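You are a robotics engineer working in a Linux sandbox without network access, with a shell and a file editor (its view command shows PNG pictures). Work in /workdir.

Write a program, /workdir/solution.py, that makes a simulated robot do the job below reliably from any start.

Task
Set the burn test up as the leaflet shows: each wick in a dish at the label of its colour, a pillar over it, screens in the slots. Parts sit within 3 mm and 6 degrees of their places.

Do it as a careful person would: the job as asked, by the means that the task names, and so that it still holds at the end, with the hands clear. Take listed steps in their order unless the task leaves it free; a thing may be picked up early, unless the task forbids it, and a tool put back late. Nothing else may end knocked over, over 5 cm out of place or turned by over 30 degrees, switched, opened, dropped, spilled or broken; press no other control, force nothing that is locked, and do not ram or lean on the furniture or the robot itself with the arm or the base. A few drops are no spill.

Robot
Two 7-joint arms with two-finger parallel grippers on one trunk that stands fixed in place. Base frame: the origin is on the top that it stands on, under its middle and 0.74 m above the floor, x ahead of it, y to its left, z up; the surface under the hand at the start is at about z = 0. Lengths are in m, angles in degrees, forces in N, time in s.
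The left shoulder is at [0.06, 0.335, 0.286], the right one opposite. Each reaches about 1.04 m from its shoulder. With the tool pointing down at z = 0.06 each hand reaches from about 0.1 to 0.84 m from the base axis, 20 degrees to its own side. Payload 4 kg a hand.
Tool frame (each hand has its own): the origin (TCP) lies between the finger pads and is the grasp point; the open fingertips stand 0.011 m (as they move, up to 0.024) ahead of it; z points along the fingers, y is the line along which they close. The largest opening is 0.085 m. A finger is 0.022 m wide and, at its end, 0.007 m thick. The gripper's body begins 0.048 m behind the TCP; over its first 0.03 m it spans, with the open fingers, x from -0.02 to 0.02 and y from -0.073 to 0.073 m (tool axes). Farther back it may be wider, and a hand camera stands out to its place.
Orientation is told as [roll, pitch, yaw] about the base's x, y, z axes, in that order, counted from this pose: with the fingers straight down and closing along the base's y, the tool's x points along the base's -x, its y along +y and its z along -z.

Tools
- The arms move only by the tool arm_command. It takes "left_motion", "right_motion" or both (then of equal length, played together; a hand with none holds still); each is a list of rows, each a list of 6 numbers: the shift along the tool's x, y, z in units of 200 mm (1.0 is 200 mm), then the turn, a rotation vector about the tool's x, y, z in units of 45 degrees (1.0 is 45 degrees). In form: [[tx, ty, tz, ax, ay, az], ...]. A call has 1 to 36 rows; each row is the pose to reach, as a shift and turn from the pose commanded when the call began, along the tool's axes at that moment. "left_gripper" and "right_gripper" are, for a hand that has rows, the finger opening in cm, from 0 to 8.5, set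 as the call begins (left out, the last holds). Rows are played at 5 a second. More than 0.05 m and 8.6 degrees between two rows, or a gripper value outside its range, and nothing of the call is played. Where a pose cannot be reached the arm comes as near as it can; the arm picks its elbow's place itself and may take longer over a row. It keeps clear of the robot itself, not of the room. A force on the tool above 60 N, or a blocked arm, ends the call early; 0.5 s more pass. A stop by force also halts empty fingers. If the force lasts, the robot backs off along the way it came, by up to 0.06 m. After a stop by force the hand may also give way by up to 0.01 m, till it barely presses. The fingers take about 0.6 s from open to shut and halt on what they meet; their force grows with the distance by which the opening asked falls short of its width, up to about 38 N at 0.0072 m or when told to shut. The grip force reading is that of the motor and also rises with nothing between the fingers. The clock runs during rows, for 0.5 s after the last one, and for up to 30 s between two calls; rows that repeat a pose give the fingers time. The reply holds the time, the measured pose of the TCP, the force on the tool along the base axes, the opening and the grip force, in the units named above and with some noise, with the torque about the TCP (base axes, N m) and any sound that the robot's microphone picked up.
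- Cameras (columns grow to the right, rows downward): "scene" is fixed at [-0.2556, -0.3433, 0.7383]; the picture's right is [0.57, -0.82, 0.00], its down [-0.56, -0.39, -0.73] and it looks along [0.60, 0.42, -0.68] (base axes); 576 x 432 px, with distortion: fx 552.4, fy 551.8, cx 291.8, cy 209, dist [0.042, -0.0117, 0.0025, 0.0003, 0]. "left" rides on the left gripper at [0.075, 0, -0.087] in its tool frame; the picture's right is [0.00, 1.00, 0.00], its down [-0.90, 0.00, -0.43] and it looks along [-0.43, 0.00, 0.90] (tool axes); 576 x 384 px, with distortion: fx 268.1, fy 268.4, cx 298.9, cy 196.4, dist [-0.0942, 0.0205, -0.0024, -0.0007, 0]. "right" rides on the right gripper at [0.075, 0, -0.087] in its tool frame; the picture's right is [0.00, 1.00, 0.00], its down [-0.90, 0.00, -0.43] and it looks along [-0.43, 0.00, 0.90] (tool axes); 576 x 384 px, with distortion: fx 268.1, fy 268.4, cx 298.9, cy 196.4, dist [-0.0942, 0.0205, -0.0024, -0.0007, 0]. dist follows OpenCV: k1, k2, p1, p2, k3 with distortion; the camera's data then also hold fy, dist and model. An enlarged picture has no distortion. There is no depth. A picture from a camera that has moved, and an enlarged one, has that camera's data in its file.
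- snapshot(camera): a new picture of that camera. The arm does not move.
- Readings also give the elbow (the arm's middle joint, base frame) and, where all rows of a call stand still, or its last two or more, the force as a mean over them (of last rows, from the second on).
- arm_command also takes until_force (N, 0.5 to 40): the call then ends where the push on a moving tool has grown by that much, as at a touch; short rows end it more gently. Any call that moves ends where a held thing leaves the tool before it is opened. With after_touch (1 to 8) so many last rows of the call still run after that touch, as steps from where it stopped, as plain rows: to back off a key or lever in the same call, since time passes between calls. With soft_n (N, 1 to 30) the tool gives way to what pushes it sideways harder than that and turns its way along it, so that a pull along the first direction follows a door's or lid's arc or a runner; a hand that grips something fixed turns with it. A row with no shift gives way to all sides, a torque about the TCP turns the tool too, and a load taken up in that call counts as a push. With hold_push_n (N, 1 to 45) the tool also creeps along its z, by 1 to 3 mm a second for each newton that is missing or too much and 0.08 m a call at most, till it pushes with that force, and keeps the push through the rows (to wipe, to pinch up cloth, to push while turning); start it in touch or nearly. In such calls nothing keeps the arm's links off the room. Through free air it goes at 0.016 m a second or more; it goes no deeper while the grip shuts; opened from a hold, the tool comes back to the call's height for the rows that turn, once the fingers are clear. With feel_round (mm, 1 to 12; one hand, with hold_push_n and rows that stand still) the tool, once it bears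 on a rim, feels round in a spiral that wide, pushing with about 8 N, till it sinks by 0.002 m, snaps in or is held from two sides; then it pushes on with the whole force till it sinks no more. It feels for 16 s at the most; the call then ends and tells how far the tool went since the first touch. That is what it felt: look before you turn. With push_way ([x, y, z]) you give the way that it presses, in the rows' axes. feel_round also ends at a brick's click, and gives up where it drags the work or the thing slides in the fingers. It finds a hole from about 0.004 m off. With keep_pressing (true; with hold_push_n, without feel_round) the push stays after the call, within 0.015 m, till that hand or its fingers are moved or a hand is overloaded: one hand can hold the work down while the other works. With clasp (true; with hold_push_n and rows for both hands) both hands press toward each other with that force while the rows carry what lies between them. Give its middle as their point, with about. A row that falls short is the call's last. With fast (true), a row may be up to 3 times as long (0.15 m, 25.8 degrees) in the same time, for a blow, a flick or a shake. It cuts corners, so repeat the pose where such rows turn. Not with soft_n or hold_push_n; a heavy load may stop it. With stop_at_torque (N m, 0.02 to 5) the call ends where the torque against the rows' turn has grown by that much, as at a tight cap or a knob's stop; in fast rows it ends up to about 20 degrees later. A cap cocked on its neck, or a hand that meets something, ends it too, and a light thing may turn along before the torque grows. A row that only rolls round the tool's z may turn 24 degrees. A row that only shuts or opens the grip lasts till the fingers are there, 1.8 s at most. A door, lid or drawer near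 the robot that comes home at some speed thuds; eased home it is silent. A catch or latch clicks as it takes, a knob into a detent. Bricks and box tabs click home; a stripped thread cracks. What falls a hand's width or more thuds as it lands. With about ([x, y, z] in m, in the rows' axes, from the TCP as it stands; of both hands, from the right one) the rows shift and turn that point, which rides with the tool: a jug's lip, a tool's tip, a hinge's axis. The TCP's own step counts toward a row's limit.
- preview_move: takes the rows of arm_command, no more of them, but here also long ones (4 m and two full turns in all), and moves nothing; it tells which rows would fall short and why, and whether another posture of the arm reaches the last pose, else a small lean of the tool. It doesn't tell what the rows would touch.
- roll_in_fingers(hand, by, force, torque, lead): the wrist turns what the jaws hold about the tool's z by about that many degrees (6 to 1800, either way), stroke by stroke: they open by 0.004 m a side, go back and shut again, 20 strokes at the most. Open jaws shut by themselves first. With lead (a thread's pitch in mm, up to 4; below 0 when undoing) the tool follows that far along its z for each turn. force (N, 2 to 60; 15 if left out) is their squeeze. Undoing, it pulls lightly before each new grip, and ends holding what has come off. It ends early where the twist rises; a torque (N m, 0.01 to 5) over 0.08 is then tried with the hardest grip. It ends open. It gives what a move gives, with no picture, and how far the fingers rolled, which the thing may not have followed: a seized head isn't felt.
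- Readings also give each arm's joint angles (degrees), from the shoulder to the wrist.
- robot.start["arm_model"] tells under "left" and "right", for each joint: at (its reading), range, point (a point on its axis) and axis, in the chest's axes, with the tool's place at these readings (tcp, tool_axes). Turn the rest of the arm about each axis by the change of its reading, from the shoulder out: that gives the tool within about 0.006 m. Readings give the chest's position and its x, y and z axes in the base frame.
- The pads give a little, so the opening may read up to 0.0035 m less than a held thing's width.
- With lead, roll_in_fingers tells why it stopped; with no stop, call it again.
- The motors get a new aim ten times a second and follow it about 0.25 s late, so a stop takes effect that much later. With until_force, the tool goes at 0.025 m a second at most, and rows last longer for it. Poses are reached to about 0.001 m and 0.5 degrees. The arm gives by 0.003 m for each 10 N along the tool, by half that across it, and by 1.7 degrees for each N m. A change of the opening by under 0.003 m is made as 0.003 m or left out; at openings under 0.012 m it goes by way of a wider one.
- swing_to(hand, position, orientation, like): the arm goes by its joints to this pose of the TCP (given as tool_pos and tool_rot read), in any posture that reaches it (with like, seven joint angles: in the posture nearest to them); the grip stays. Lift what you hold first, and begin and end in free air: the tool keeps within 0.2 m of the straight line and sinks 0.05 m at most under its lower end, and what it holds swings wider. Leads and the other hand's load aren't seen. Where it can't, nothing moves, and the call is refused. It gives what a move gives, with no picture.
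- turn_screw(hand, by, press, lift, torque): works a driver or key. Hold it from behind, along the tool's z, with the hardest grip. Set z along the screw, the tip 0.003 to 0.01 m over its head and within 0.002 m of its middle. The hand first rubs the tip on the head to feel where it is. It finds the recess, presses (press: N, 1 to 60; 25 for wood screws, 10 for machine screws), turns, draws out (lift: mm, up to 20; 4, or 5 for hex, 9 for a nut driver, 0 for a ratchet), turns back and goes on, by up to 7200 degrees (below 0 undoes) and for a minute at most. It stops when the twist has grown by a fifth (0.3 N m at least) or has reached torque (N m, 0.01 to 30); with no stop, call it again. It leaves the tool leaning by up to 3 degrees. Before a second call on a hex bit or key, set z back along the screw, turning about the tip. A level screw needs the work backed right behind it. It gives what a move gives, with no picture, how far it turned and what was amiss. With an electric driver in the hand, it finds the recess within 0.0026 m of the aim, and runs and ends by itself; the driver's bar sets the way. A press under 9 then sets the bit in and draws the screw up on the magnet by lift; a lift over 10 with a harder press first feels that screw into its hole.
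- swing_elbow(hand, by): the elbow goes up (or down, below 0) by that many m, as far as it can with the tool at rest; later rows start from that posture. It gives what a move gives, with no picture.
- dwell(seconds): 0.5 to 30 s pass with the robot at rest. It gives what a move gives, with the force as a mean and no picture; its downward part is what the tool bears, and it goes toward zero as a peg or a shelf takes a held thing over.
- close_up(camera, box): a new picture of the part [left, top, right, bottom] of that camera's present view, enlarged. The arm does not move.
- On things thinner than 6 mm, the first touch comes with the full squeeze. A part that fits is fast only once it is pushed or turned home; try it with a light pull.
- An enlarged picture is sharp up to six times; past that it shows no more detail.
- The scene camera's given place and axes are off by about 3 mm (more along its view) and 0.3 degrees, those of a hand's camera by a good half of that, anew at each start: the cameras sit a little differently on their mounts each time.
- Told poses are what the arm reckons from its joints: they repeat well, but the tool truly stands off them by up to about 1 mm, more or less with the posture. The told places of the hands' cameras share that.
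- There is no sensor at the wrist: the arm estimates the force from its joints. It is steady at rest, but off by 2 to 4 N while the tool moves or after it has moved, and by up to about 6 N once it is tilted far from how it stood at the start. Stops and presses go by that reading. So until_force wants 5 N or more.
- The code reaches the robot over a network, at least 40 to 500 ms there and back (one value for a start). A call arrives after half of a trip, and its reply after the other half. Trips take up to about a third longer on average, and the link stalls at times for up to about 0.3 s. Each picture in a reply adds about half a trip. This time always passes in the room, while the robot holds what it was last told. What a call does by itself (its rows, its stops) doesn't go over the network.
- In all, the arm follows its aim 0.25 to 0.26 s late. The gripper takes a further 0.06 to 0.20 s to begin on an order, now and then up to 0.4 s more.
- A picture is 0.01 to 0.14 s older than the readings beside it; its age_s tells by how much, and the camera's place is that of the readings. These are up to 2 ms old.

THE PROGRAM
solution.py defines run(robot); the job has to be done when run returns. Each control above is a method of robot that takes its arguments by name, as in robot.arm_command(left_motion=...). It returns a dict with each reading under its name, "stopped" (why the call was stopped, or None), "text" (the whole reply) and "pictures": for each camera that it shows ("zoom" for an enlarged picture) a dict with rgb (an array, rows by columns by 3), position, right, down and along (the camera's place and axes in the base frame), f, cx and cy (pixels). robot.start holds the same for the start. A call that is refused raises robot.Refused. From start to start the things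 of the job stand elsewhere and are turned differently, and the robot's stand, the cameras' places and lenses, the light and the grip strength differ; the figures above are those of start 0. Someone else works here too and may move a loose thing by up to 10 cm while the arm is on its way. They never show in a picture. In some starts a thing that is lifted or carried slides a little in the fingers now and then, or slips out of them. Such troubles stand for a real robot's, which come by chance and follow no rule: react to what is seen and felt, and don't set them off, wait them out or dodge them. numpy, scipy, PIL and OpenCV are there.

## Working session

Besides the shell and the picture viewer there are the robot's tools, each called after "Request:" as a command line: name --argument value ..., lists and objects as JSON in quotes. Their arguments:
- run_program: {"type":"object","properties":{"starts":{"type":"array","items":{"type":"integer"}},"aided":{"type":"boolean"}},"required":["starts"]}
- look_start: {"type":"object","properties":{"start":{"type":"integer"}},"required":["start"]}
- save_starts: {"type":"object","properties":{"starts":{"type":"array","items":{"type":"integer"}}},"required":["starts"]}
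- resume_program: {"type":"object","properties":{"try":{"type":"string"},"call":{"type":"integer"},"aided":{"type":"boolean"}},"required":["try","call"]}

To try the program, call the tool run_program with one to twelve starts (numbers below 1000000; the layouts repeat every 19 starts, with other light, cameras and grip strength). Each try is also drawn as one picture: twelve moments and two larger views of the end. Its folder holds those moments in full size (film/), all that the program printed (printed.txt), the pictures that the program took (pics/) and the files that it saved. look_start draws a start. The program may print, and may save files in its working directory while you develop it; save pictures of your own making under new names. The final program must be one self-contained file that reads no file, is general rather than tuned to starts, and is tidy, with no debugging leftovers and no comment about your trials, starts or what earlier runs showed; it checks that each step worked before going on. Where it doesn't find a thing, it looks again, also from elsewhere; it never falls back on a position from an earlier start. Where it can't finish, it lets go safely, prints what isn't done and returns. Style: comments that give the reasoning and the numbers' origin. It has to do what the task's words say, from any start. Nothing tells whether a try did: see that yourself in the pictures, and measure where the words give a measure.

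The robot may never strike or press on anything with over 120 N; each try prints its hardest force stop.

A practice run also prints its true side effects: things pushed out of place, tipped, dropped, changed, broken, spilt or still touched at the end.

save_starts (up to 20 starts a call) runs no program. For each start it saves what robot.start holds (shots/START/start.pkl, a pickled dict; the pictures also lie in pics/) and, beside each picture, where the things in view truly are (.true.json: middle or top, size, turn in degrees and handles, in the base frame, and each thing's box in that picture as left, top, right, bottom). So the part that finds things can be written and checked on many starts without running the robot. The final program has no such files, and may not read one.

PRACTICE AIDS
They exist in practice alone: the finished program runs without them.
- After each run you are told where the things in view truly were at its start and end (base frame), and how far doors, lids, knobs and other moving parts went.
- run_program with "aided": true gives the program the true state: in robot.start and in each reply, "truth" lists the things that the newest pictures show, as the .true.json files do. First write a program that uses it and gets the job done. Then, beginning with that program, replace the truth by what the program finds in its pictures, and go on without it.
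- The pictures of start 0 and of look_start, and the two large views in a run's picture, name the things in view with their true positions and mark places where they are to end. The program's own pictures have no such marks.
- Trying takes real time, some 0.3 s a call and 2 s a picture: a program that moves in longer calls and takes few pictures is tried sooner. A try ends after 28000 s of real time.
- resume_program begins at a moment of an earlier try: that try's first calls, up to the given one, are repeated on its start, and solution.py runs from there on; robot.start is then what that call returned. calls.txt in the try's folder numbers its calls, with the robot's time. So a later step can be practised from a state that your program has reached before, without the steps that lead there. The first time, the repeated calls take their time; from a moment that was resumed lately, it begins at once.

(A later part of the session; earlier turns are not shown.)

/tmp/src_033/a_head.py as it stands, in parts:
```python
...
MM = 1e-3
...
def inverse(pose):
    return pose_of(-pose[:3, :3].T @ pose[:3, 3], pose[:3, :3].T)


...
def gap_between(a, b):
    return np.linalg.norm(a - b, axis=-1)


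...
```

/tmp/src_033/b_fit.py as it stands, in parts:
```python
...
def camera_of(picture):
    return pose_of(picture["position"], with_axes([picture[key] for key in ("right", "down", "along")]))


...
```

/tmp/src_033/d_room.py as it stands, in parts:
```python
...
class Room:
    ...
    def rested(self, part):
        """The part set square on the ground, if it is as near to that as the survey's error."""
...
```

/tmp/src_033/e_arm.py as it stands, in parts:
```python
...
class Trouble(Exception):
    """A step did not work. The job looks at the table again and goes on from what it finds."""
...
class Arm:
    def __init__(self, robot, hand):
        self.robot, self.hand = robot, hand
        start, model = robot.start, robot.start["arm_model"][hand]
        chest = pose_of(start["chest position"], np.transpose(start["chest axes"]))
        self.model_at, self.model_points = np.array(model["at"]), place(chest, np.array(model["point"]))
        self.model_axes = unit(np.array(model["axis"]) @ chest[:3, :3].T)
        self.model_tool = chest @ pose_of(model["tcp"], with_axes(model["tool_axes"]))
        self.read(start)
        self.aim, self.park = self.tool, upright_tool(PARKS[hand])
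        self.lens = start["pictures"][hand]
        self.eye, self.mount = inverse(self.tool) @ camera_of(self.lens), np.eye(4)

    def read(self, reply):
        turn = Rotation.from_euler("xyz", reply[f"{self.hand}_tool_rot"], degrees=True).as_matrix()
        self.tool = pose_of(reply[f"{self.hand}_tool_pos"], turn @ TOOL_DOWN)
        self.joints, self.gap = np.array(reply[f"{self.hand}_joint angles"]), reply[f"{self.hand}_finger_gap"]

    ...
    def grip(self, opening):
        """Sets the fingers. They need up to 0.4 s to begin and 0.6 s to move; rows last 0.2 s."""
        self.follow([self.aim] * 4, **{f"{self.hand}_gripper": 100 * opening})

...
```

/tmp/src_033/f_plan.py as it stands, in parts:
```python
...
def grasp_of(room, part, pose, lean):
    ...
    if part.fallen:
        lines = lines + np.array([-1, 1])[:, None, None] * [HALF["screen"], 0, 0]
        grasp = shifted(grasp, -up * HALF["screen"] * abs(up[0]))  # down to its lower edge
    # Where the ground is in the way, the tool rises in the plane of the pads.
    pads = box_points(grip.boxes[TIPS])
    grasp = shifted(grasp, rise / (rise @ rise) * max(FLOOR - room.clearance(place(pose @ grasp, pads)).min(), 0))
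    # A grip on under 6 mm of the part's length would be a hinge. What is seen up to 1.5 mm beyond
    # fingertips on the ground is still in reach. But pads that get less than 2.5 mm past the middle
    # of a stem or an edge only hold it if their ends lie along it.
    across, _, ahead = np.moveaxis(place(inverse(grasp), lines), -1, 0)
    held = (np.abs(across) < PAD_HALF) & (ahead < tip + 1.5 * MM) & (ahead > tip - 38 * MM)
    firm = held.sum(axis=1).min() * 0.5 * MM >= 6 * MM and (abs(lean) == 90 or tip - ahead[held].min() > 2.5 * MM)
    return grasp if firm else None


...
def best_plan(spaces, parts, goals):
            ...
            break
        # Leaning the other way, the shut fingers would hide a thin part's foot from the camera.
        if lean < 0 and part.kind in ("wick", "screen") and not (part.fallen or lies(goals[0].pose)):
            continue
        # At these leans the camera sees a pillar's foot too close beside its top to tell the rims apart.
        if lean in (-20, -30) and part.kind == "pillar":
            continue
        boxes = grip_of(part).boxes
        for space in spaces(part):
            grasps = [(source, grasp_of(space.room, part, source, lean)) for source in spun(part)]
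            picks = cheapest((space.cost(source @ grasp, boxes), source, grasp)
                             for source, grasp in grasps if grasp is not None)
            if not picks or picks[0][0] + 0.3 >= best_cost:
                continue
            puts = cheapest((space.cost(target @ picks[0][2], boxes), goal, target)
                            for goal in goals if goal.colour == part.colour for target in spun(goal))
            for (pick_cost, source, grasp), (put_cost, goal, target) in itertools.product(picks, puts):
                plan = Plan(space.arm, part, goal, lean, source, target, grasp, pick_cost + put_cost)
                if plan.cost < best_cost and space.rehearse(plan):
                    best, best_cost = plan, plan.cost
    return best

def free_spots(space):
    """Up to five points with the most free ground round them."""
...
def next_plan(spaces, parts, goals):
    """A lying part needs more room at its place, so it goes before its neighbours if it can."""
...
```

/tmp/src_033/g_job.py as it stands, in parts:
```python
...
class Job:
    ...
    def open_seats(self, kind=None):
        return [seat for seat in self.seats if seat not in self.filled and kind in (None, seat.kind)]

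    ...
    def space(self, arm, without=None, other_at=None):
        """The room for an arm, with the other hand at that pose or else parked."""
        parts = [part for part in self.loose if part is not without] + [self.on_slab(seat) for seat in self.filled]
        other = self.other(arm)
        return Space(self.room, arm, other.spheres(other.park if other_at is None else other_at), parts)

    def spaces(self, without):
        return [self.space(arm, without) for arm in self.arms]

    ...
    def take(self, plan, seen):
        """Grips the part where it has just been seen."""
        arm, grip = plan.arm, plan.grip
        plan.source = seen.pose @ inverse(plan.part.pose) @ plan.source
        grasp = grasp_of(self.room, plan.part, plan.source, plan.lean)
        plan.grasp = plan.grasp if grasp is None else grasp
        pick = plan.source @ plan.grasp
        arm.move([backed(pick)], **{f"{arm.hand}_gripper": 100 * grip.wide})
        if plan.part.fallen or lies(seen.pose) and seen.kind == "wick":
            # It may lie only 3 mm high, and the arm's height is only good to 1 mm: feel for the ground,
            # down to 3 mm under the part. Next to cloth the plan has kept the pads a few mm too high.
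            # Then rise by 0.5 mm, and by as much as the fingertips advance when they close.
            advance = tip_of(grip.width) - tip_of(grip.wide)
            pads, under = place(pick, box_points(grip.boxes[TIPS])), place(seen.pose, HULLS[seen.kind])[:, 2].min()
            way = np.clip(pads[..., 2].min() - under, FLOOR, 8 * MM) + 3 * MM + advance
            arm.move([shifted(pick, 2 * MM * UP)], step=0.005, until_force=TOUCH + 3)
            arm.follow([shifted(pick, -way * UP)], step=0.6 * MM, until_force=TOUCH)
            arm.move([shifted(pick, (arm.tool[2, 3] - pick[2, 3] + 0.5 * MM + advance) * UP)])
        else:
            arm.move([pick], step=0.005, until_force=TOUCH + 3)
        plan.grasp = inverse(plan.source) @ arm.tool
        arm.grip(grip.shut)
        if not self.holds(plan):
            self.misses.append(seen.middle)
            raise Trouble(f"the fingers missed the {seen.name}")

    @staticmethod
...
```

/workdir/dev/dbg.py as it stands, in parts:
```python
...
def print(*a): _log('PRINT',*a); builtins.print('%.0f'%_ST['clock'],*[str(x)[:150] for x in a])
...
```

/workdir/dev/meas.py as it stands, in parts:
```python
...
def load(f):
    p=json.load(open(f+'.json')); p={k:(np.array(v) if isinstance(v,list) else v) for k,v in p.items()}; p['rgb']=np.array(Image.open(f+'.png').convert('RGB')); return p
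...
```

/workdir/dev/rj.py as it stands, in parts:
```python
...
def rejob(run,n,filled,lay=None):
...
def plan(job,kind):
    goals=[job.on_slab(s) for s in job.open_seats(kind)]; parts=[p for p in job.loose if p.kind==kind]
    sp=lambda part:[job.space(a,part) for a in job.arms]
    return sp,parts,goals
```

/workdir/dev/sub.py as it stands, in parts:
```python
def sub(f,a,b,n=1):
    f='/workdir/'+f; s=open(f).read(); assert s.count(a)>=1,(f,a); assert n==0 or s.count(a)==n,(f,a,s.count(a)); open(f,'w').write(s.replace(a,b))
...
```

```bash
cd /workdir; cat src/a_head.py; cat src/d_room.py; cut -c1-200 runs/033_start108/log.txt | head -120
```

```text
"""Sets up the wick burn test: dishes, wicks, pillars and screens go onto the slab in that order.

The hand cameras survey the table, and every part is located by fitting its outline to the
pictures. For each part a grasp is chosen that the arm can reach, clear of everything else, both
where the part lies and at its place; so lying and leaning parts are stood up on the way. The held
part and the slab are measured in one picture just before the part is set down by touch, and the
result is looked at from several sides. When a step fails, as when a part slips or has been moved,
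the table is surveyed anew and the job goes on from what is found.

Lengths are in m and angles in degrees. A pose is a 4 x 4 matrix in the base frame. The frame of
a part has its origin in the middle of its foot and its z up its axis.
"""
import itertools
from dataclasses import dataclass

import cv2
import numpy as np
from scipy import ndimage
from scipy.spatial.distance import cdist
from scipy.spatial.transform import Rotation

MM = 1e-3
UP = np.array([0.0, 0.0, 1.0])
HANDS = ("left", "right")

# ---------------------------------------------------------------------------------------------
# The things of the job. Sizes were measured in enlarged pictures, depths by touch.
# ---------------------------------------------------------------------------------------------
# The slab's frame lies on the table under its middle: x along the row of recesses, labels at -y.
SLAB_HALF = np.array([140, 55]) * MM
SLAB_TOP = 24 * MM
RECESS_X, RECESS_Y = np.array([-100, 0, 100]) * MM, 8 * MM
LABEL_Y, LABEL_HALF = -39 * MM, np.array([30, 11]) * MM
SLOT_X, SLOT_Y, SLOT_HALF = np.array([-50, 50]) * MM, 4 * MM, np.array([2.1, 40.6]) * MM
BOARD_TOP = 9 * MM

# Half the width (the radius of the round ones) and the height of each kind of part.
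HALF = {"dish": 27 * MM, "wick": 10 * MM, "pillar": 19 * MM, "screen": 40 * MM}
HEIGHT = {"dish": 20 * MM, "wick": 68 * MM, "pillar": 52 * MM, "screen": 95 * MM}
# How high its foot stands when it is in its place: the recess is 9 mm deep, the seat for the
# wick's tab lies 4 mm and the dish's floor 7 mm over the dish's foot, and the slot is 15 mm deep.
SEATED = {"dish": 15 * MM, "wick": 19 * MM, "pillar": 22 * MM, "screen": 9 * MM}
# The height of what a part's foot has to pass on its way in: the slab, the dish's rim, the wick's tip.
ENTRY = {"dish": SLAB_TOP, "wick": SEATED["dish"] + HEIGHT["dish"], "pillar": SEATED["wick"] + HEIGHT["wick"]}
DISH_BORE, STEM_R, SCREEN_HALF_THICK = 24 * MM, 1.35 * MM, 1.5 * MM
LYING_WICK_SLOPE = (HALF["wick"] - STEM_R) / HEIGHT["wick"]

# Colours as weights on the logarithms of R, G and B. They sum to zero, so exposure and shade cancel.
HUES = {"red": np.array([1.0, -1.0, 0.0]), "green": np.array([-0.7, 1.0, -0.3]),
        "blue": np.array([-0.8, -0.2, 1.0])}
YELLOW = np.array([-0.5, 1.5, -1.0])
WHITE = np.full(3, 1 / 3)
# A soft lens washes the colour out of a thin stem sooner than its darkness, so both count.
STEM_HUES = {colour: hue - 0.35 * WHITE for colour, hue in HUES.items()}


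@dataclass(eq=False)
class Part:
    kind: str
    pose: np.ndarray
    colour: str = ""

    @property
    def name(self):
        return f"{self.colour} {self.kind}".strip()

    @property
    def middle(self):
        return place(self.pose, UP * HEIGHT[self.kind] / 2)

    @property
    def fallen(self):
        """Whether it is a screen that leans too far to get a finger behind it."""
        return self.kind == "screen" and abs(self.pose[2, 1]) > np.sin(np.radians(20))


# ---------------------------------------------------------------------------------------------
# Geometry
# ---------------------------------------------------------------------------------------------
def unit(v):
    return v / np.maximum(np.linalg.norm(v, axis=-1, keepdims=True), 1e-12)


def pose_of(position=(0, 0, 0), turn=np.eye(3)):
    pose = np.eye(4)
    pose[:3, :3], pose[:3, 3] = turn, position
    return pose


def about(axis, degrees):
    """The rotation matrix for a turn about the x, y or z axis."""
    return Rotation.from_euler(axis, degrees, degrees=True).as_matrix()


def with_axes(axes):
    """The rotation matrix that is nearest to three axes, which are told with rounding."""
    return Rotation.from_matrix(np.transpose(axes)).as_matrix()


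def place(pose, points):
    return points @ pose[:3, :3].T + pose[:3, 3]


def inverse(pose):
    return pose_of(-pose[:3, :3].T @ pose[:3, 3], pose[:3, :3].T)


def shifted(pose, shift):
    return pose_of(pose[:3, 3] + shift, pose[:3, :3])


def twisted(pose, twist, pivot):
    """The pose turned by the rotation vector twist[3:] about pivot, then shifted by twist[:3]."""
    turn = Rotation.from_rotvec(twist[3:]).as_matrix()
    return pose_of(pivot + twist[:3] - turn @ pivot, turn) @ pose


def least_turn(a, b):
    """The smallest rotation that takes direction a to direction b."""
    return Rotation.align_vectors([b], [a])[0].as_matrix()


def angle_between(a, b):
    return np.degrees(np.arccos(np.clip(np.sum(unit(a) * unit(b), axis=-1), -1, 1)))


def tilt_of(pose):
    return angle_between(pose[:3, 2], UP)


def turn_between(a, b):
    """The angle between the orientations of two poses."""
    return np.degrees(Rotation.from_matrix(a[:3, :3].T @ b[:3, :3]).magnitude())


def gap_between(a, b):
    return np.linalg.norm(a - b, axis=-1)


def corners_2d(half):
    return np.array([(-1, -1), (1, -1), (1, 1), (-1, 1)]) * half


def corners(low, high):
    return np.stack(np.meshgrid(*zip(low, high), indexing="ij"), -1).reshape(-1, 3)


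# ---------------------------------------------------------------------------------------------
# The hand, as boxes in the tool frame (measured in pictures of the other hand)
# ---------------------------------------------------------------------------------------------
PAD_HALF = 11 * MM
TOOL_DOWN = np.diag([-1.0, 1.0, -1.0])  # the tool's axes at roll, pitch and yaw 0


def tip_of(gap):
    """How far the fingertips stand ahead of the TCP: they swing on a 57 mm link, which gives the
    stated 11 mm when open and 24 mm when shut."""
    return 24.2 * MM - 57 * MM * (1 - np.sqrt(1 - ((gap / 2 - 6 * MM) / (57 * MM)) ** 2))


def finger_boxes(shut, wide):
    """The room that pads, finger backs, knuckles and links take between two openings."""
    inner, outer, tip, back = shut / 2 / MM, wide / 2 / MM, tip_of(shut) / MM, tip_of(wide) / MM
    boxes = np.array([[[-11, inner, back - 38], [11, outer + 7, tip]],
                      [[-8, inner + 7, back - 44], [8, outer + 13, tip - 6]],
                      [[-14, inner, back - 58], [14, outer + 32, tip - 42]],
                      [[-20, 0, -85], [20, 67, tip - 58]]]) * MM
    mirrored = boxes.copy()
    mirrored[:, :, 1] = -boxes[:, ::-1, 1]
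    return np.concatenate([boxes, mirrored])


# Palm, body, cable box, camera and the vision module behind it.
BODY_BOXES = np.array([[[-20, -42, -100], [20, 42, -48]], [[-38, -38, -150], [38, 38, -95]],
                       [[-56, -14, -125], [-29, 14, -82]], [[30, -15, -135], [100, 15, -82]],
                       [[35, -47, -175], [82, 47, -135]]]) * MM


# ---------------------------------------------------------------------------------------------
# What the arms have to keep off
# ---------------------------------------------------------------------------------------------
BOARD_HALF, RACK_HALF, RACK_TOP = np.array([120, 80]) * MM, np.array([47, 11]) * MM, 27 * MM
WOOD = np.array([0.24, 0.19])  # log R/G and log G/B of the boards, against the table
# The leaflet is a wedge whose face leans back by 0.53 of its height. A wall may be right behind it.
LEAFLET_HALF, LEAFLET_TOP, LEAFLET_DEPTH, LEAFLET_LEAN = 0.21, 0.265, 0.19, 0.53
FAR_LIMIT, LEFT_LIMIT, RIGHT_LIMIT = 0.6, 0.7, -0.43  # the survey shows no more of the table than this
LINK_R = 50 * MM


def as_spheres(points, radius):
    """Rows of [x, y, z, radius]."""
    return np.pad(points.reshape(-1, 3), ((0, 0), (0, 1)), constant_values=radius)


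def least_gap(points, spheres):
    return (cdist(points, spheres[:, :3]) - spheres[:, 3]).min()


def chain(points, radius, pitch):
    """Spheres along the lines that join the points."""
    runs = [np.linspace(a, b, int(gap_between(a, b) / pitch) + 2) for a, b in itertools.pairwise(np.array(points))]
    return as_spheres(np.vstack(runs), radius)


# The robot's middle post (foot, bracket, pole), as the hand cameras show it.
POST = np.vstack([chain([(0, 0, 0), (0, 0, 0.04)], 0.055, 0.02),
                  chain([(-0.1, 0, 0.097), (0.06, 0, 0.097)], 0.035, 0.02),
                  chain([(0, 0, 0.11), (-0.155, 0, 0.75)], 0.025, 0.025)])


def hull(kind):
    """Points all over a part, closer to one another than a finger is wide."""
    half, top = HALF[kind], HEIGHT[kind]
    if kind == "screen":
        return np.vstack([line((-half, 0, z), (half, 0, z), 16) for z in np.linspace(0, top, 8)])[:, :3]
    if kind == "wick":
        return np.vstack([ring(half, 0, 12)[:, :3], np.linspace(0, top, 15)[:, None] * UP])
    return np.vstack([ring(half, z, 24) for z in np.linspace(0, top, 4)])[:, :3]


HULLS = {kind: hull(kind) for kind in HALF}


def spheres_of(part):
    return as_spheres(place(part.pose, HULLS[part.kind]), STEM_R)


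def footprint(pose, half):
    """The cells of the plan under a rectangle."""
    cells = place(inverse(pose), cell_point(*np.indices(PLAN_SHAPE), 0))
    return np.all(np.abs(cells[..., :2]) < half, axis=-1)


def grown(mask, distance):
    """A mask widened by a distance; a negative one narrows it."""
    if distance < 0:
        return ~grown(~mask, -distance)
    return cv2.distanceTransform((~mask).astype(np.uint8), cv2.DIST_L2, 5) * CELL <= distance


class Room:
    """The heights of boards, slab and cloths over the table, the leaflet and the walls."""

    def __init__(self, views, slab, columns):
        self.robot = np.vstack([POST, *columns])
        colours = [balanced(view) for view in views]
        plan = plan_of(views, colours, 0)
        # The leaflet's foot is a long straight step from grey to white; its frame has y toward the robot.
        white = np.clip(plan.mean(axis=2) / 0.25, 0, 1)
        step = np.clip(np.roll(white, -3, axis=0) - np.roll(white, 3, axis=0), 0, 0.6) / 0.6
        feet = bars(step, 0, np.array([LEAFLET_HALF, CELL]), 1, range(60, 121))
        self.leaflet = feet[0] if feet else pose_of((FAR_LIMIT, 0, 0), about("z", 90))
        wood = gap_between(-np.diff(plan_of(views, colours, BOARD_TOP), axis=2), WOOD) < 0.13
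        self.boards = np.zeros(PLAN_SHAPE, bool)
        for board in bars(wood, 0, BOARD_HALF, 2, range(0, 180, 3), 0.14):
            self.boards |= footprint(board, BOARD_HALF + CELL)
        # Cloth is what else is coloured and, unlike any part, over 70 mm wide; its corners go with it.
        coloured = (np.ptp(plan, axis=2) > 0.2) & ~self.boards & ~footprint(slab, SLAB_HALF + 10 * MM)
        for distance in np.array([-4, 4 + 12, -12]) * MM:  # drops the stems of wicks, then closes gaps
            coloured = grown(coloured, distance)
        self.cloth = coloured & grown(grown(coloured, -35 * MM), 90 * MM)
        self.racks = np.zeros(PLAN_SHAPE, bool)
        self.furnish(slab, [])

    def furnish(self, slab, loose):
        """Updates the heights with the slab's place and with what the loose parts tell."""
        for part in loose:
            if part.kind == "pillar":
                self.cloth &= ~footprint(pose_of(part.middle), 45 * MM)
            if part.kind == "screen" and tilt_of(part.pose) < 6:
                self.racks |= footprint(part.pose, RACK_HALF)
        # One picture tells no heights of cloth: it is taken for a heap up to 0.13 m high.
        heap = np.minimum(ndimage.distance_transform_edt(self.cloth) * CELL * 1.2, 0.13)
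        self.heights = np.max([heap, self.boards * BOARD_TOP, self.racks * RACK_TOP,
                               footprint(slab, SLAB_HALF + CELL) * SLAB_TOP], axis=0)

    def clearance(self, points):
        """How far points are from all of that; below zero they are inside."""
        along, ahead, height = np.moveaxis(place(inverse(self.leaflet), points), -1, 0)
        return np.min([height - self.heights[cell_of(points)], ahead + LEAFLET_DEPTH, points[..., 1] - RIGHT_LIMIT,
                       np.max([(ahead + LEAFLET_LEAN * height) / np.hypot(1, LEAFLET_LEAN),
                               np.abs(along) - LEAFLET_HALF, height - LEAFLET_TOP], axis=0)], axis=0)

    def vacant(self, points):
        """Whether a part can be at these points: not on the leaflet, which has pictures of parts, nor
        in the robot's stand, nor beyond the survey."""
        along, ahead, _ = np.moveaxis(place(inverse(self.leaflet), points), -1, 0)
        off_robot = np.all([gap_between(points, sphere[:3]) > sphere[3] - 5 * MM for sphere in self.robot], axis=0)
        return ((ahead > 0) | (np.abs(along) > LEAFLET_HALF + 20 * MM)) & off_robot & (points[..., 1] < LEFT_LIMIT)

    def bare(self):
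        """The cells without print or folds of cloth, whose lines look like stems."""
        return self.vacant(cell_point(*np.indices(PLAN_SHAPE), 0)) & ~grown(self.cloth, -8 * MM)

    def rested(self, part):
        """The part set square on the ground, if it is as near to that as the survey's error."""
        pose = part.pose
        if tilt_of(pose) < 3 and part.kind != "screen":
            pose = posed(part.kind, part.middle, UP).pose
        if part.fallen and abs(pose[2, 1]) > np.cos(np.radians(6)):
            turn = least_turn(pose[:3, 1] * np.sign(pose[2, 1]), UP)
            pose = twisted(pose, np.append(np.zeros(3), Rotation.from_matrix(turn).as_rotvec()), part.middle)
        points = place(pose, HULLS[part.kind])
        under = self.heights[cell_of(points)]
        # The points of a stem or a screen lie in its middle; a lying wick rests on its tab as well.
        gap = points[:, 2].min() - under.min() - SCREEN_HALF_THICK * part.fallen
        gap -= STEM_R / 2 * (part.kind == "wick" and tilt_of(pose) > 3)
        # Over uneven ground it may be propped up, but it can't be under the lowest of it.
        near = -4 * MM < gap < (4 * MM if np.ptp(under) == 0 else 0)
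        return Part(part.kind, shifted(pose, -gap * UP) if near else pose, part.colour)
  10.4    swing#2 l [440. 480. 320.] dq 0
  33.5    swing#17 r [ 440. -160.  320.] dq 2
  59.6    swing#31 l [313.1 213.4 160. ] dq 1
  64.9    swing#33 l [313.1 213.4 160. ] dq 3
  70.2    swing#35 l [313.1 213.4 160. ] dq 3
  74.2    swing#37 l [330. 520. 360.] dq 10
  77.4    swing#38 r [313.1 213.4 160. ] dq 1
  83.4    swing#40 r [313.1 213.4 160. ] dq 1
  88.3    swing#42 r [313.1 213.4 160. ] dq 0
  88.3 GATHER [('dish', [484.0, 440.0, 16.0], 13), ('dish', [265.0, 426.0, 19.0], 0), ('dish', [350.0, 425.0, 19.0], 0), ('blue wick', [470.0, 535.0, 42.0], 0), ('red wick', [186.0, 502.0, 6.0], 98), 
  88.3 SURVEY [('dish', [484.0, 440.0, 16.0], 13), ('dish', [265.0, 426.0, 19.0], 0), ('dish', [350.0, 425.0, 19.0], 0), ('blue wick', [470.0, 535.0, 42.0], 0), ('red wick', [186.0, 502.0, 6.0], 98), 
  88.3 PLAN dish left lean 0 tilt 13 cost 0.3 [484.5 440.3  15.9] -> [412.7 193.3  25. ] 
 121.3    swing#44 r [ 360. -300.  360.] dq 9
 124.4    swing#45 l [500.6 441.2 160. ] dq 1
 125.7    mv#46 l [500.7 441.2  84.4] e [ 0.1 -0.  -0.3] 0.1deg F [ 0.4 -1.6  0.7] gap 85.1 q [-12  43   1  88   2  62  -6] 
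 125.7   fit v18 dish 0.82 moved [-0.5  0.  -0.6] 0.8deg 
 127.0    mv#48 l [500.6 440.2  84.1] e [-0.1 -0.2  0.2] 0.1deg F [ 0.3 -1.6 -0.9] gap 68.4 q [-12  43   2  88   2  62  -7] 
 129.9    mv#49 l [488.2 440.6  35.1] e [-0.6  0.3 -0.3] 0.1deg F [ 0.6 -0.1  0.9] gap 68.4 q [-12  47   2  92   2  54  -7] 
 132.0    mv#50 l [488.7 440.2  35.6] e [-0.1 -0.1  0.2] 0.1deg F [0.1 0.3 1.1] gap 53.6 q [-12  47   2  92   2  55  -7] 
 137.2    mv#51 l [412.7 193.   75.9] e [-0.  -0.3  0.2] 0.1deg F [-1.3  0.  -0.1] gap 53.6 q [ 14  30 -10 117   9  33  -9] 
 137.2   fit v19 dish 0.86 moved [-0.3  0.1 -0.7] 0.5deg  HELD
 137.2   slab v19 0.87 n82 [-0.3 -0.1  0.1] 0.05deg
 138.9    mv#53 l [412.1 193.8  60. ] e [-0.2  0.2 -0.1] 0.2deg F [-0.2  1.   0.6] gap 53.6 q [ 14  32  -9 119  10  29  -9] 
 138.9   fit v20 dish 0.86 moved [-0.1  0.  -0.2] 0.1deg  HELD
 138.9   slab v20 0.86 n84 [-0.  0. -0.] 0.03deg
 140.2    mv#55 l [412.4 193.6  60.4] e [-0.2 -0.2  0.2] 0.1deg F [-0.1  1.1  0.7] gap 53.6 q [ 14  32  -9 118  10  29  -9] 
 143.1    mv#56 l [412.8 193.3  45.2] e [ 0.2 -0.5  1.3] 0.2deg F [-1.4  1.4  4.4] gap 53.6 q [ 14  34  -9 119  10  27  -9] 
 143.1   lower -> -1.0
 144.9    mv#57 l [412.8 193.2  44.2] e [ 0.2 -0.6  0.3] 0.2deg F [0.2 1.4 1.6] gap 68.0 q [ 14  34  -8 119  10  26  -9] 
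 146.4    mv#58 l [412.4 193.8  94.3] e [ 0.1 -0.2  0.4] 0.2deg F [ 1.1  1.  -0.4] gap 68.0 q [ 13  28 -11 117   8  35  -8] 
 148.1    mv#59 l [412.3 193.8  93.9] e [-0.  -0.2 -0. ] 0.2deg F [ 1.   0.9 -0.4] gap 84.7 q [ 13  28 -11 117   8  35  -8] 
 148.1 INSPECT ['dish']
 149.3    mv#60 l [412.2 193.6 160.3] e [-0.1 -0.4  0.3] 0.3deg F [-0.5  1.1  0. ] gap 84.7 q [ 11  20 -12 112   6  47  -5] 
 154.9    swing#61 l [412.7 193.3 160. ] dq 3
 160.5    swing#64 l [412.7 193.3 160. ] dq 0
 166.1    swing#67 l [412.7 193.3 160. ] dq 2
 166.1   slab v21 0.87 n653 [-0.1  0.1 -0. ] 0.00deg
 166.1   fit v22 dish 0.74 moved [0.3 0.1 0.1] 0.6deg  CHECK n3
 166.1 PLAN dish left lean 10 tilt 0 cost 0.5 [349.8 425.4  19. ] -> [313.3 203.9  25. ] 
 171.3    swing#70 l [359.8 428.1 160. ] dq 1
 172.4    mv#71 l [360.1 428.3  90.8] e [0.3 0.2 0.3] 0.1deg F [-0.1  0.1 -0.1] gap 84.7 q [-17  28   1 119   0  44   3] 
 172.4   fit v27 dish 0.79 moved [-0.1 -0.3 -0.5] 0.2deg 
 174.2    mv#73 l [359.8 428.1  90.6] e [0.3 0.2 0.5] 0.2deg F [ 0.2 -0.1 -0.3] gap 68.0 q [-17  28   1 119   0  43   3] 
 177.1    mv#74 l [351.2 425.4  40.7] e [-0.  -0.2 -0.1] 0.2deg F [-0.5  0.5  1.5] gap 68.0 q [-17  34   1 123   0  33   3] 
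 178.8    mv#75 l [351.2 425.2  40.6] e [-0.  -0.4 -0.2] 0.2deg F [-0.4  0.7  1.5] gap 50.2 q [-17  34   1 123   0  33   3] 
 180.7    mv#76 l [351.2 425.2  40.7] e [-0.  -0.4 -0.1] 0.2deg F [-0.5  0.7  1.4] gap 68.0 q [-17  34   1 123   0  33   3] 
 182.3    mv#77 l [359.7 427.9  90.4] e [0.2 0.  0.3] 0.1deg F [-0.1 -0.1  0.6] gap 68.0 q [-17  28   1 119   0  43   3] 
 184.0    mv#78 l [359.7 428.2  90.3] e [0.2 0.3 0.2] 0.1deg F [-0.2 -0.1  0.5] gap 84.7 q [-17  28   1 119   0  43   3] 
 184.0 PRINT Trouble: the fingers missed the dish
 188.1    swing#80 l [440. 480. 320.] dq 2
 204.8    swing#95 r [ 440. -160.  320.] dq 1
 220.5 GATHER [('dish', [265.0, 426.0, 19.0], 0), ('dish', [415.0, 439.0, 19.0], 0), ('blue wick', [470.0, 535.0, 42.0], 0), ('red wick', [186.0, 502.0, 6.0], 97), ('green wick', [338.0, 592.0, 6.0], 
 220.5 INSPECT ['dish']
 251.1    swing#109 l [412.7 193.3 160. ] dq 2
 256.8    swing#112 l [412.7 193.3 160. ] dq 1
 262.4    swing#115 l [412.7 193.3 160. ] dq 1
 262.4   slab v40 0.87 n656 [-0.  -0.  -0.1] 0.01deg
 262.4   fit v41 dish 0.74 moved [0.3 0.1 0.1] 0.5deg  CHECK n3
 262.4 SURVEY [('dish', [265.0, 426.0, 19.0], 0), ('dish', [415.0, 439.0, 19.0], 0), ('blue wick', [470.0, 535.0, 42.0], 0), ('red wick', [186.0, 502.0, 6.0], 97), ('green wick', [338.0, 592.0, 6.0], 
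 262.4 PLAN dish left lean 10 tilt 0 cost 0.4 [415.4 438.8  19. ] -> [313.3 203.9  25. ] 
 267.6    swing#118 l [425.4 441.5 160. ] dq 1
 268.7    mv#119 l [425.4 441.5  90.7] e [ 0.  -0.   0.2] 0.1deg F [-0.5  0.6  1.4] gap 84.7 q [-16  34   1 106   0  50   2] 
 268.7   fit v46 dish 0.80 moved [-0.4 -0.3 -0.3] 0.1deg 
 270.4    mv#121 l [425.2 441.3  90.6] e [0.4 0.1 0.4] 0.1deg F [-0.1  0.9  1.3] gap 68.0 q [-16  34   1 106   0  50   2] 
 273.4    mv#122 l [416.1 439.   41. ] e [-0.4  0.   0. ] 0.1deg F [-0.6  0.1  1. ] gap 68.0 q [-16  39   1 110   0  41   2] 
 275.1    mv#123 l [416.1 438.8  41.1] e [-0.4 -0.2  0.1] 0.2deg F [-0.1  0.4  1.5] gap 54.0 q [-16  39   1 110   0  41   2] 
 279.6    mv#124 l [314.7 202.9  77.4] e [-0.1 -0.4  0.1] 0.1deg F [-0.6 -1.   1.5] gap 54.0 q [ 18  28 -10 125   6  38 -11] 
 279.6   fit v47 dish 0.87 moved [ 0.1 -0.3 -0.3] 0.3deg  HELD
 279.6   slab v47 0.90 n152 [ 0.  0. -0.] 0.01deg
 281.4    mv#126 l [314.5 204.1  61.5] e [ 0.3  0.2 -0.1] 0.3deg F [0.9 0.2 0.5] gap 54.0 q [ 19  30  -9 126   7  34 -12] 
 281.4   fit v48 dish 0.87 moved [-0.1 -0.  -0.1] 0.1deg  HELD
 281.4   slab v48 0.88 n135 [-0.2  0.   0. ] 0.00deg
 282.7    mv#128 l [314.4 204.2  61.5] e [ 0.3  0.3 -0.2] 0.3deg F [1.  0.1 0.6] gap 54.0 q [ 19  30  -9 126   7  34 -12] 
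 286.0    mv#129 l [313.9 203.7  48.4] e [-0.2 -0.2  2.5] 0.2deg F [-0.9  1.6  1.5] gap 54.0 q [ 19  32  -9 127   7  32 -12] TOUCH
 286.0   lower -> 0.7
 287.7    mv#130 l [313.9 203.7  48.3] e [ 0.   0.  -0.1] 0.0deg F [-0.7  1.8  1. ] gap 67.6 q [ 19  32  -9 127   7  32 -12] 
 289.2    mv#131 l [322.2 201.1  97.9] e [0.6 0.6 0.2] 0.1deg F [ 2.1 -0.3  1.3] gap 67.6 q [ 17  25 -10 123   5  42 -10] 
 291.0    mv#132 l [322.1 201.2  97.6] e [ 0.5  0.7 -0.1] 0.2deg F [ 2.  -0.5  1. ] gap 85.1 q [ 18  25 -10 122   5  42 -10] 
 291.0 INSPECT ['dish']
 292.1    mv#133 l [321.8 201.  160.5] e [0.2 0.5 0.5] 0.1deg F [ 0.5 -0.8  0. ] gap 85.1 q [ 16  18 -11 118   3  55  -8] 
 297.9    swing#134 l [313.3 203.9 160. ] dq 4
 303.6    swing#137 l [313.3 203.9 160. ] dq 3
 309.2    swing#140 l [313.3 203.9 160. ] dq 4
 309.2   slab v49 0.89 n872 [-0.2  0.1  0.1] 0.00deg
 309.2   fit v50 dish 0.75 moved [-0.1  0.2  0.1] 0.6deg  CHECK n3
 309.2 PLAN dish right lean -20 tilt 0 cost 0.8 [264.8 425.5  19. ] -> [213.8 214.5  25. ] 
 313.9    swing#143 l [330. 520. 360.] dq 10
 318.1    swing#144 r [259.6 406.  160. ] dq 1
 319.4    mv#145 r [260.1 406.2  90.6] e [0.5 0.2 1.4] 0.2deg F [-1.7 -0.6  0.3] gap 85.1 q [74 60 -1 52  1 48  0] 
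 319.4   fit v55 dish 0.66 moved [ 0.4 -0.4 -0.2] 0.0deg 
 320.9    mv#147 r [260.  405.2  89.4] e [ 0.  -0.3  0.4] 0.0deg F [-2.  -0.3 -0.9] gap 68.0 q [74 60 -1 52  1 48  0] 
 324.6    mv#148 r [264.3 422.2  42.5] e [-0.1  0.2  0.4] 0.1deg F [-1.4  0.5 -1.5] gap 68.4 q [74 66 -1 47  1 47  0] 
 326.3    mv#149 r [264.2 422.1  42.3] e [-0.2  0.1  0.2] 0.0deg F [-1.4  0.3 -1.1] gap 54.0 q [74 66 -1 47  1 47  0] 
 332.2    mv#150 r [215.8 212.   79.2] e [-0. -0.  1.] 0.3deg F [-2.4  0.6 -0.4] gap 54.0 q [ 47  47 -29  91   5  37  59] 
 332.2   fit v56 dish 0.77 moved [ 0.4 -0.6  0. ] 0.7deg  HELD
 332.2   slab v56 0.88 n129 [-0.1  0.1  0.2] 0.00deg
 334.0    mv#152 r [215.6 212.3  62.2] e [ 0.   0.  -0.6] 0.4deg F [-3.5  1.3 -0.9] gap 54.0 q [ 47  49 -29  92   6  34  60] 
 334.0   fit v57 dish 0.80 moved [ 0.1 -0.1 -0.2] 0.4deg  HELD
 334.0   slab v57 0.80 n129 [-0.   0.1  0.2] 0.01deg
 335.3    mv#154 r [215.7 212.1  62.1] e [-0.  -0.1 -0.9] 0.3deg F [-4.1  1.4 -2.4] gap 54.0 q [ 46  49 -29  92   5  33  60] 
 338.4    mv#155 r [215.9 211.5  49.6] e [ 0.2 -0.7  1.6] 0.3deg F [-0.4 -1.  -1.2] gap 54.0 q [ 46  50 -29  92   6  32  60] TOUCH
 338.4   lower -> 0.6
 340.1    mv#156 r [215.2 212.   49.6] e [-0.7  0.5  0. ] 0.0deg F [-2.2  0.2  0.4] gap 68.0 q [ 47  50 -29  92   6  32  60] 
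 341.7    mv#157 r [226.3 198.2  96.7] e [-0.7  0.6  0.4] 0.1deg F [-1.7  1.   0. ] gap 68.0 q [ 43  45 -31  92   5  37  61] 
 343.4    mv#158 r [226.1 198.3  96.5] e [-0.9  0.7  0.2] 0.1deg F [-1.8  0.9  0.1] gap 85.1 q [ 43  45 -31  92   5  37  61] 
 343.4 INSPECT ['dish']
 344.7    mv#159 r [226.8 198.4 160.8] e [-0.2  0.8  0.8] 0.1deg F [-2.6 -0.4 -3.1] gap 85.1 q [ 42  40 -33  89   3  46  60] 
 348.4    swing#160 r [213.8 214.5 160. ] dq 1
 354.0    swing#163 r [213.8 214.5 160. ] dq 1
 358.6    swing#166 r [213.8 214.5 160. ] dq 1
 358.6   slab v58 0.88 n669 [-0.  -0.2  0.1] 0.01deg
 358.6   fit v59 dish 0.66 moved [0.  0.2 0.2] 0.9deg  CHECK n3
 358.6 PLAN blue wick left lean 20 tilt 0 cost 0.9 [469.5 535.3  42.4] -> [213.8 214.5  53. ] 
 396.6    swing#169 r [ 360. -300.  360.] dq 13
 399.5    swing#170 l [488.2 546.  160. ] dq 1
 400.4    mv#171 l [488.2 546.  126.5] e [-0.  -0.   0.7] 0.1deg F [-0.4  1.   1.7] gap 85.1 q [-27  48   1  72  -1  81  -2] 
 400.4   fit v64 blue wick 0.93 moved [-0.5 -0.5 -0.3] 0.6deg 
 402.1    mv#173 l [488.3 545.9 125.6] e [-0.2  0.   0.4] 0.3deg F [-1.4  1.1  1.3] gap 17.5 q [-27  48   1  71  -1  82  -2] 
 404.9    mv#174 l [473.3 536.9  78. ] e [ 0.1 -0.3 -0.4] 0.3deg F [-0.3  2.   1.5] gap 17.5 q [-27  50   1  78  -2  73  -2] 
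 406.6    mv#175 l [473.3 536.9  78. ] e [ 0.1 -0.3 -0.4] 0.3deg F [-0.3  2.   1.7] gap 2.3 q [-27  50   1  78  -2  73  -2] 
```

```bash
cd /workdir; cat > /tmp/e1.py <<'EOF'
exec(open('/workdir/dev/sub.py').read())
sub('src/f_plan.py','''    firm = held.sum(axis=1).min() * 0.5 * MM >= 6 * MM and (abs(lean) == 90 or tip - ahead[held].min() > 2.5 * MM)
''','''    square = abs(lean) == 90 and abs(up @ turn[:, 1]) < 0.1
    firm = held.sum(axis=1).min() * 0.5 * MM >= 6 * MM and (square or tip - ahead[held].min() > 2.5 * MM)
''')
sub('src/f_plan.py','''    # of a stem or an edge only hold it if their ends lie along it.
''','''    # of a stem or an edge only hold it if their ends lie along it and both are equally low.
''')
sub('src/f_plan.py','''        for space in spaces(part):
            grasps =''','''        for space in spaces(part):
            # One miss may be chance. After two at the same spot, that hand needs another grip.
            if sum(abs(tried - lean) <= 10 and gap_between(spot, part.middle) < 30 * MM
                   for tried, spot in space.arm.missed_grips) >= 2:
                continue
            grasps =''')
sub('src/e_arm.py','''        self.eye, self.mount = inverse(self.tool) @ camera_of(self.lens), np.eye(4)
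''','''        self.eye, self.mount = inverse(self.tool) @ camera_of(self.lens), np.eye(4)
        self.missed_grips = []  # the lean and the spot at which its fingers have closed on nothing
''')
sub('src/g_job.py','''            self.misses.append(seen.middle)
            raise Trouble(f"the fingers missed''','''            self.misses.append(seen.middle)
            arm.missed_grips.append((plan.lean, seen.middle))
            raise Trouble(f"the fingers missed''')
EOF
python3 /tmp/e1.py; grep -a -n "PLAN\|Trouble" runs/033_start108/log.txt | cut -c1-170; cat dev/dbg.py | head -80
```

```text
12:  88.3 PLAN dish left lean 0 tilt 13 cost 0.3 [484.5 440.3  15.9] -> [412.7 193.3  25. ] 
39: 166.1 PLAN dish left lean 10 tilt 0 cost 0.5 [349.8 425.4  19. ] -> [313.3 203.9  25. ] 
49: 184.0 PRINT Trouble: the fingers missed the dish
60: 262.4 PLAN dish left lean 10 tilt 0 cost 0.4 [415.4 438.8  19. ] -> [313.3 203.9  25. ] 
86: 309.2 PLAN dish right lean -20 tilt 0 cost 0.8 [264.8 425.5  19. ] -> [213.8 214.5  25. ] 
113: 358.6 PLAN blue wick left lean 20 tilt 0 cost 0.9 [469.5 535.3  42.4] -> [213.8 214.5  53. ] 
143: 448.7 PLAN red wick left lean 120 tilt 97 cost 1.3 [186.3 501.8   6. ] -> [ 126.2 -225.8    7.3] STATION
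160: 518.9 PLAN red wick left lean 90 tilt 98 cost 3.2 [ 129.  -226.1    5.7] -> [193.7 484.    7. ] STATION
173: 548.0 PRINT Trouble: the fingers missed the red wick
175: 550.3 PRINT Trouble: it found no way there; nothing moved
189: 637.5 PLAN red wick left lean 90 tilt 98 cost 2.2 [ 137.7 -241.4    6. ] -> [193.7 484.    7. ] STATION
201: 670.6 PRINT Trouble: the fingers missed the red wick
216: 752.3 PLAN red wick left lean 90 tilt 98 cost 2.2 [ 138.1 -241.8    6. ] -> [193.7 484.    7. ] STATION
228: 785.9 PRINT Trouble: the fingers missed the red wick
242: 869.0 PLAN green wick left lean -90 tilt 94 cost 0.9 [337.7 592.1   7.7] -> [172.  513.7   7. ] STATION
259: 906.9 PLAN green wick left lean 60 tilt 97 cost 3.5 [167.8 515.    6.2] -> [313.3 203.9  53. ] 
297: 977.3 PLAN red wick left lean 20 tilt 40 cost 0.9 [341.2 629.6  15.3] -> [412.7 193.3  53. ] 
302: 988.1 PRINT Trouble: the red wick is not where it was
318:1073.6 PLAN red wick left lean 90 tilt 98 cost 2.2 [ 135.7 -237.6    5.7] -> [172.  513.7   7. ] STATION
330:1106.0 PRINT Trouble: the fingers missed the red wick
346:1186.0 PLAN red wick left lean 90 tilt 98 cost 2.2 [ 139.4 -244.7    6. ] -> [172.  513.7   7. ] STATION
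358:1218.0 PRINT Trouble: the fingers missed the red wick
373:1297.2 PRINT Trouble: there is no free way to move a wick
389:1406.9 PLAN red wick left lean -90 tilt 98 cost 3.8 [ 141.7 -255.7    5.6] -> [172.  513.7   7. ] STATION
401:1433.8 PRINT Trouble: the fingers missed the red wick
417:1515.6 PRINT Trouble: there is no free way to move a wick
432:1598.2 PRINT Trouble: there is no free way to move a wick
448:1708.4 PRINT Trouble: there is no free way to move a wick
464:1787.1 PRINT Trouble: there is no free way to move a wick


# ======================= development logging (not part of the solution) =======================
import pickle, time, traceback, builtins
np.set_printoptions(suppress=True, linewidth=200, precision=1)
_LOG=[]; _SHOTS=[]; _ST={'clock':0,'truth':None,'job':None,'tag':''}
def _log(*a): _LOG.append('%6.1f '%_ST['clock']+' '.join(str(x) for x in a))
def _flush():
    open('log.txt','w').write('\n'.join(_LOG)+'\n'); pickle.dump(_SHOTS,open('looks.pkl','wb'))
def _mm(v): return (np.asarray(v)*1000).round(1)
class _Robot:
    def __init__(s,r): s.r=r; s.start=r.start; s.Refused=r.Refused; s.n=0
    def __getattr__(s,k):
        f=getattr(s.r,k)
        def g(**kw):
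            s.n+=1
            try: rep=f(**kw)
            except s.r.Refused as e: _log('REFUSED',k,e); raise
            _ST['clock']=rep.get('clock',_ST['clock']); _ST['rep']=rep
            if 'truth' in rep and rep.get('pictures'): _ST['truth']=rep['truth']
            if k=='close_up': _ST['pic']=rep['pictures']['zoom']
            if rep.get('stopped') and 'as much as was asked' not in rep['stopped']: _log('  STOPPED',rep['stopped'][:200])
            t=rep.get('text','')
            for w in ('thud','sound','click','crack'):
                if w in t and k!='close_up': i=t.index(w); _log('  TEXT',t[max(0,i-60):i+80].replace('\n',' ')); break
            return rep
        return g
def _true(part):
    key={'dish':'drip dish','wick':part.colour+' test wick','pillar':'pillar','screen':'draught'}[part.kind]
    c=[t for t in _ST['truth'] or [] if key in t['name']]
    if not c: return ''
    t=min(c,key=lambda t:gap_between(np.array(t['centre']),part.middle))
    return 'err %s tilt %.1f/%s'%(_mm(part.middle-t['centre']),tilt_of(part.pose),t['tilt'])+(' yaw %.1f/%s'%(np.degrees(np.arctan2(part.pose[1,0],part.pose[0,0])),t['yaw']) if part.kind=='screen' else '')
def _wrap(cls,name,after=None,before=None):
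    f=getattr(cls,name)
    def g(self,*a,**k):
        if before: before(self,*a,**k)
        r=f(self,*a,**k)
        if after: after(r,self,*a,**k)
        return r
    setattr(cls,name,g)
def _fol(r,arm,goals,**k):
    goals=list(goals)
    rep=_ST['rep']; e=_mm(arm.tool[:3,3]-goals[-1][:3,3])
    if _ST['tag']!='sweep': _log('   mv#%d'%arm.robot.n,arm.hand[0],_mm(arm.tool[:3,3]),'e',e,'%.1fdeg'%turn_between(arm.tool,goals[-1]),'F',np.array(rep[arm.hand+'_contact_force']),'gap %.1f'%(arm.gap*1000),'q',arm.joints.round().astype(int),'TOUCH' if r and 'asked' in r else r or '')
_wrap(Arm,'follow',_fol)
_wrap(Arm,'swing',lambda r,arm,pose,like:_log('   swing#%d'%arm.robot.n,arm.hand[0],_mm(pose[:3,3]),'dq %.0f'%np.abs(arm.joints-like).max()))
def _look(v,arm,*a):
    p=dict(_ST['pic']); p['png']=cv2.imencode('.jpg',p.pop('rgb'),[cv2.IMWRITE_JPEG_QUALITY,96])[1]; v.id=len(_SHOTS)
    _SHOTS.append(dict(pic=p,hand=arm.hand,tool=v.tool,gap=arm.gap,mount=arm.mount.copy(),truth=_ST['truth'],tag=_ST['tag'],fits=[]))
_wrap(Arm,'look',_look)
_refit=refit
def refit(part,views,spread,*a,**k):
    r=_refit(part,views,spread,*a,**k)
    if _ST['tag'] not in('sweep','find') and not _ST.get('quiet'):
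        _log('  fit v%d'%views[0].id,part.name,'%.2f'%r[1],'moved',_mm(r[0].middle-part.middle),'%.1fdeg'%turn_between(r[0].pose,part.pose),_true(r[0]))
        for v in views: _SHOTS[v.id]['fits'].append((part.kind,part.colour,part.pose.copy(),r[0].pose.copy(),spread,a))
    return r
_in_fingers=in_fingers
def in_fingers(part,view):
    _ST['quiet']=1; r=_in_fingers(part,view); _ST['quiet']=0
    _log('  fit v%d'%view.id,part.name,'%.2f'%r[1],'moved',_mm(r[0].middle-part.middle),'%.1fdeg'%turn_between(r[0].pose,part.pose),_true(r[0]),'HELD')
    _SHOTS[view.id]['fits'].append((part.kind,part.colour,part.pose.copy(),r[0].pose.copy(),None,None)); return r
_find_parts=find_parts
def find_parts(*a):
    _ST['tag']='find'; r=_find_parts(*a); _ST['tag']=''; return r
_find_strays=find_strays
def find_strays(*a):
    _ST['tag']='find'; r=_find_strays(*a); _ST['tag']=''; _log('  strays',a[0],[(_mm(p.middle).round().tolist(),round(tilt_of(p.pose))) for p in r]); return r
_fit=fit
def fit(outline,pose,views,*a,**k):
    r=_fit(outline,pose,views,*a,**k)
    if _ST['job'] and outline is _ST['job'].outline:
        _log('  slab v%d %.2f n%d'%(views[0].id,score_of(r[1]),len(r[1].points)),_mm(r[0][:3,3]-pose[:3,3]),'%.2fdeg'%turn_between(r[0],pose))
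        for v in views: _SHOTS[v.id]['slab']=r[0]
    elif _ST['tag']=='check':
        g=_ST['seats'].pop(0); p=Part(g.kind,r[0],g.colour); q=Part(g.kind,pose,g.colour)
        _log('  fit v%d'%views[0].id,p.name,'%.2f'%score_of(r[1]),'moved',_mm(p.middle-q.middle),'%.1fdeg'%turn_between(p.pose,pose),_true(p),'CHECK n%d'%len(views))
        for v in views: _SHOTS[v.id]['fits'].append((p.kind,p.colour,pose.copy(),r[0].copy(),a[0],a[1:]))
    return r
```

```bash
cd /workdir; cat > /tmp/t1.py <<'EOF'
exec(open('/workdir/dev/rj.py').read())
import glob
for n,filled in ((2,[0,1,2,3]),(3,[0,1,2,3])):
    job=rejob('033_start108',n,filled)
    print(n,[(p.name,(p.middle*1000).round().tolist()) for p in job.loose if p.kind=='wick'], [s.name for s in job.open_seats('wick')])
    job.loose=[p for p in job.loose if p.name!='blue wick' and p.kind!='dish']
    sp,parts,goals=plan(job,'wick')
    print([ (x*1000).round().tolist() for x in free_spots(sp(parts[0])[0])])
    for i in range(6):
        t=time.time(); pl=next_plan(sp,parts,goals)
        if pl is None: print('none'); break
        print(pl.part.name,pl.arm.hand,pl.lean,'%.1f'%pl.cost,(pl.part.middle*1000).round(),(pl.goal.middle*1000).round(),'%.0fs'%(time.time()-t),flush=True)
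        job.loose.remove(pl.part); 
        if pl.goal in goals:
            job.filled.add([s for s in job.open_seats('wick') if s.colour==pl.goal.colour][0])
        else: job.loose.append(job.room.rested(pl.goal))
        sp,parts,goals=plan(job,'wick')
        if not parts: break
EOF
grep -n "^LAB" dev/tv.py; python3 /tmp/t1.py
```

```text
20:LAB=('red','green','blue')
2 [('blue wick', [470.0, 535.0, 42.0]), ('red wick', [186.0, 502.0, 6.0]), ('green wick', [338.0, 592.0, 6.0])] ['green wick', 'blue wick']
[[160.0, 484.0, 0.0], [150.0, -202.0, 0.0], [152.0, -336.0, 0.0], [476.0, -182.0, 0.0], [150.0, 364.0, 0.0]]
none
3 [('red wick', [138.0, -241.0, 6.0]), ('green wick', [338.0, 591.0, 6.0])] ['green wick', 'blue wick']
[[160.0, 484.0, 0.0], [150.0, -202.0, 0.0], [152.0, -336.0, 0.0], [476.0, -182.0, 0.0], [150.0, 364.0, 0.0]]
none
```

```bash
cd /workdir; sed -i "s/^import glob/import glob\nLAB=eval(sys.argv[1]); F=eval(sys.argv[2])/; s/for n,filled in ((2,\[0,1,2,3\]),(3,\[0,1,2,3\])):/for n,filled in ((2,F),(3,F)):/" /tmp/t1.py; python3 - <<'EOF'
import pickle
print(pickle.load(open('/workdir/runs/033_start108/state2.pkl','rb'))['slabs']['left'].round(2))
EOF
python3 /tmp/t1.py "('red','green','blue')" "[0,1,2,5]"
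```

```text
[[-0.99 -0.11  0.    0.31]
 [ 0.11 -0.99  0.    0.21]
 [ 0.    0.    1.    0.  ]
 [ 0.    0.    0.    1.  ]]
2 [('blue wick', [470.0, 535.0, 42.0]), ('red wick', [186.0, 502.0, 6.0]), ('green wick', [338.0, 592.0, 6.0])] ['red wick', 'green wick']
[[160.0, 484.0, 0.0], [150.0, -202.0, 0.0], [152.0, -336.0, 0.0], [476.0, -182.0, 0.0], [150.0, 364.0, 0.0]]
none
3 [('red wick', [138.0, -241.0, 6.0]), ('green wick', [338.0, 591.0, 6.0])] ['red wick', 'green wick']
[[160.0, 484.0, 0.0], [150.0, -202.0, 0.0], [152.0, -336.0, 0.0], [476.0, -182.0, 0.0], [150.0, 364.0, 0.0]]
red wick right 140 2.0 [ 138. -241.    6.] [ 452. -158.    7.] 71s
red wick left 80 4.1 [ 452. -158.    6.] [184. 508.   7.] 6s
red wick left 60 3.6 [184. 508.   6.] [413. 193.  53.] 0s
none
```

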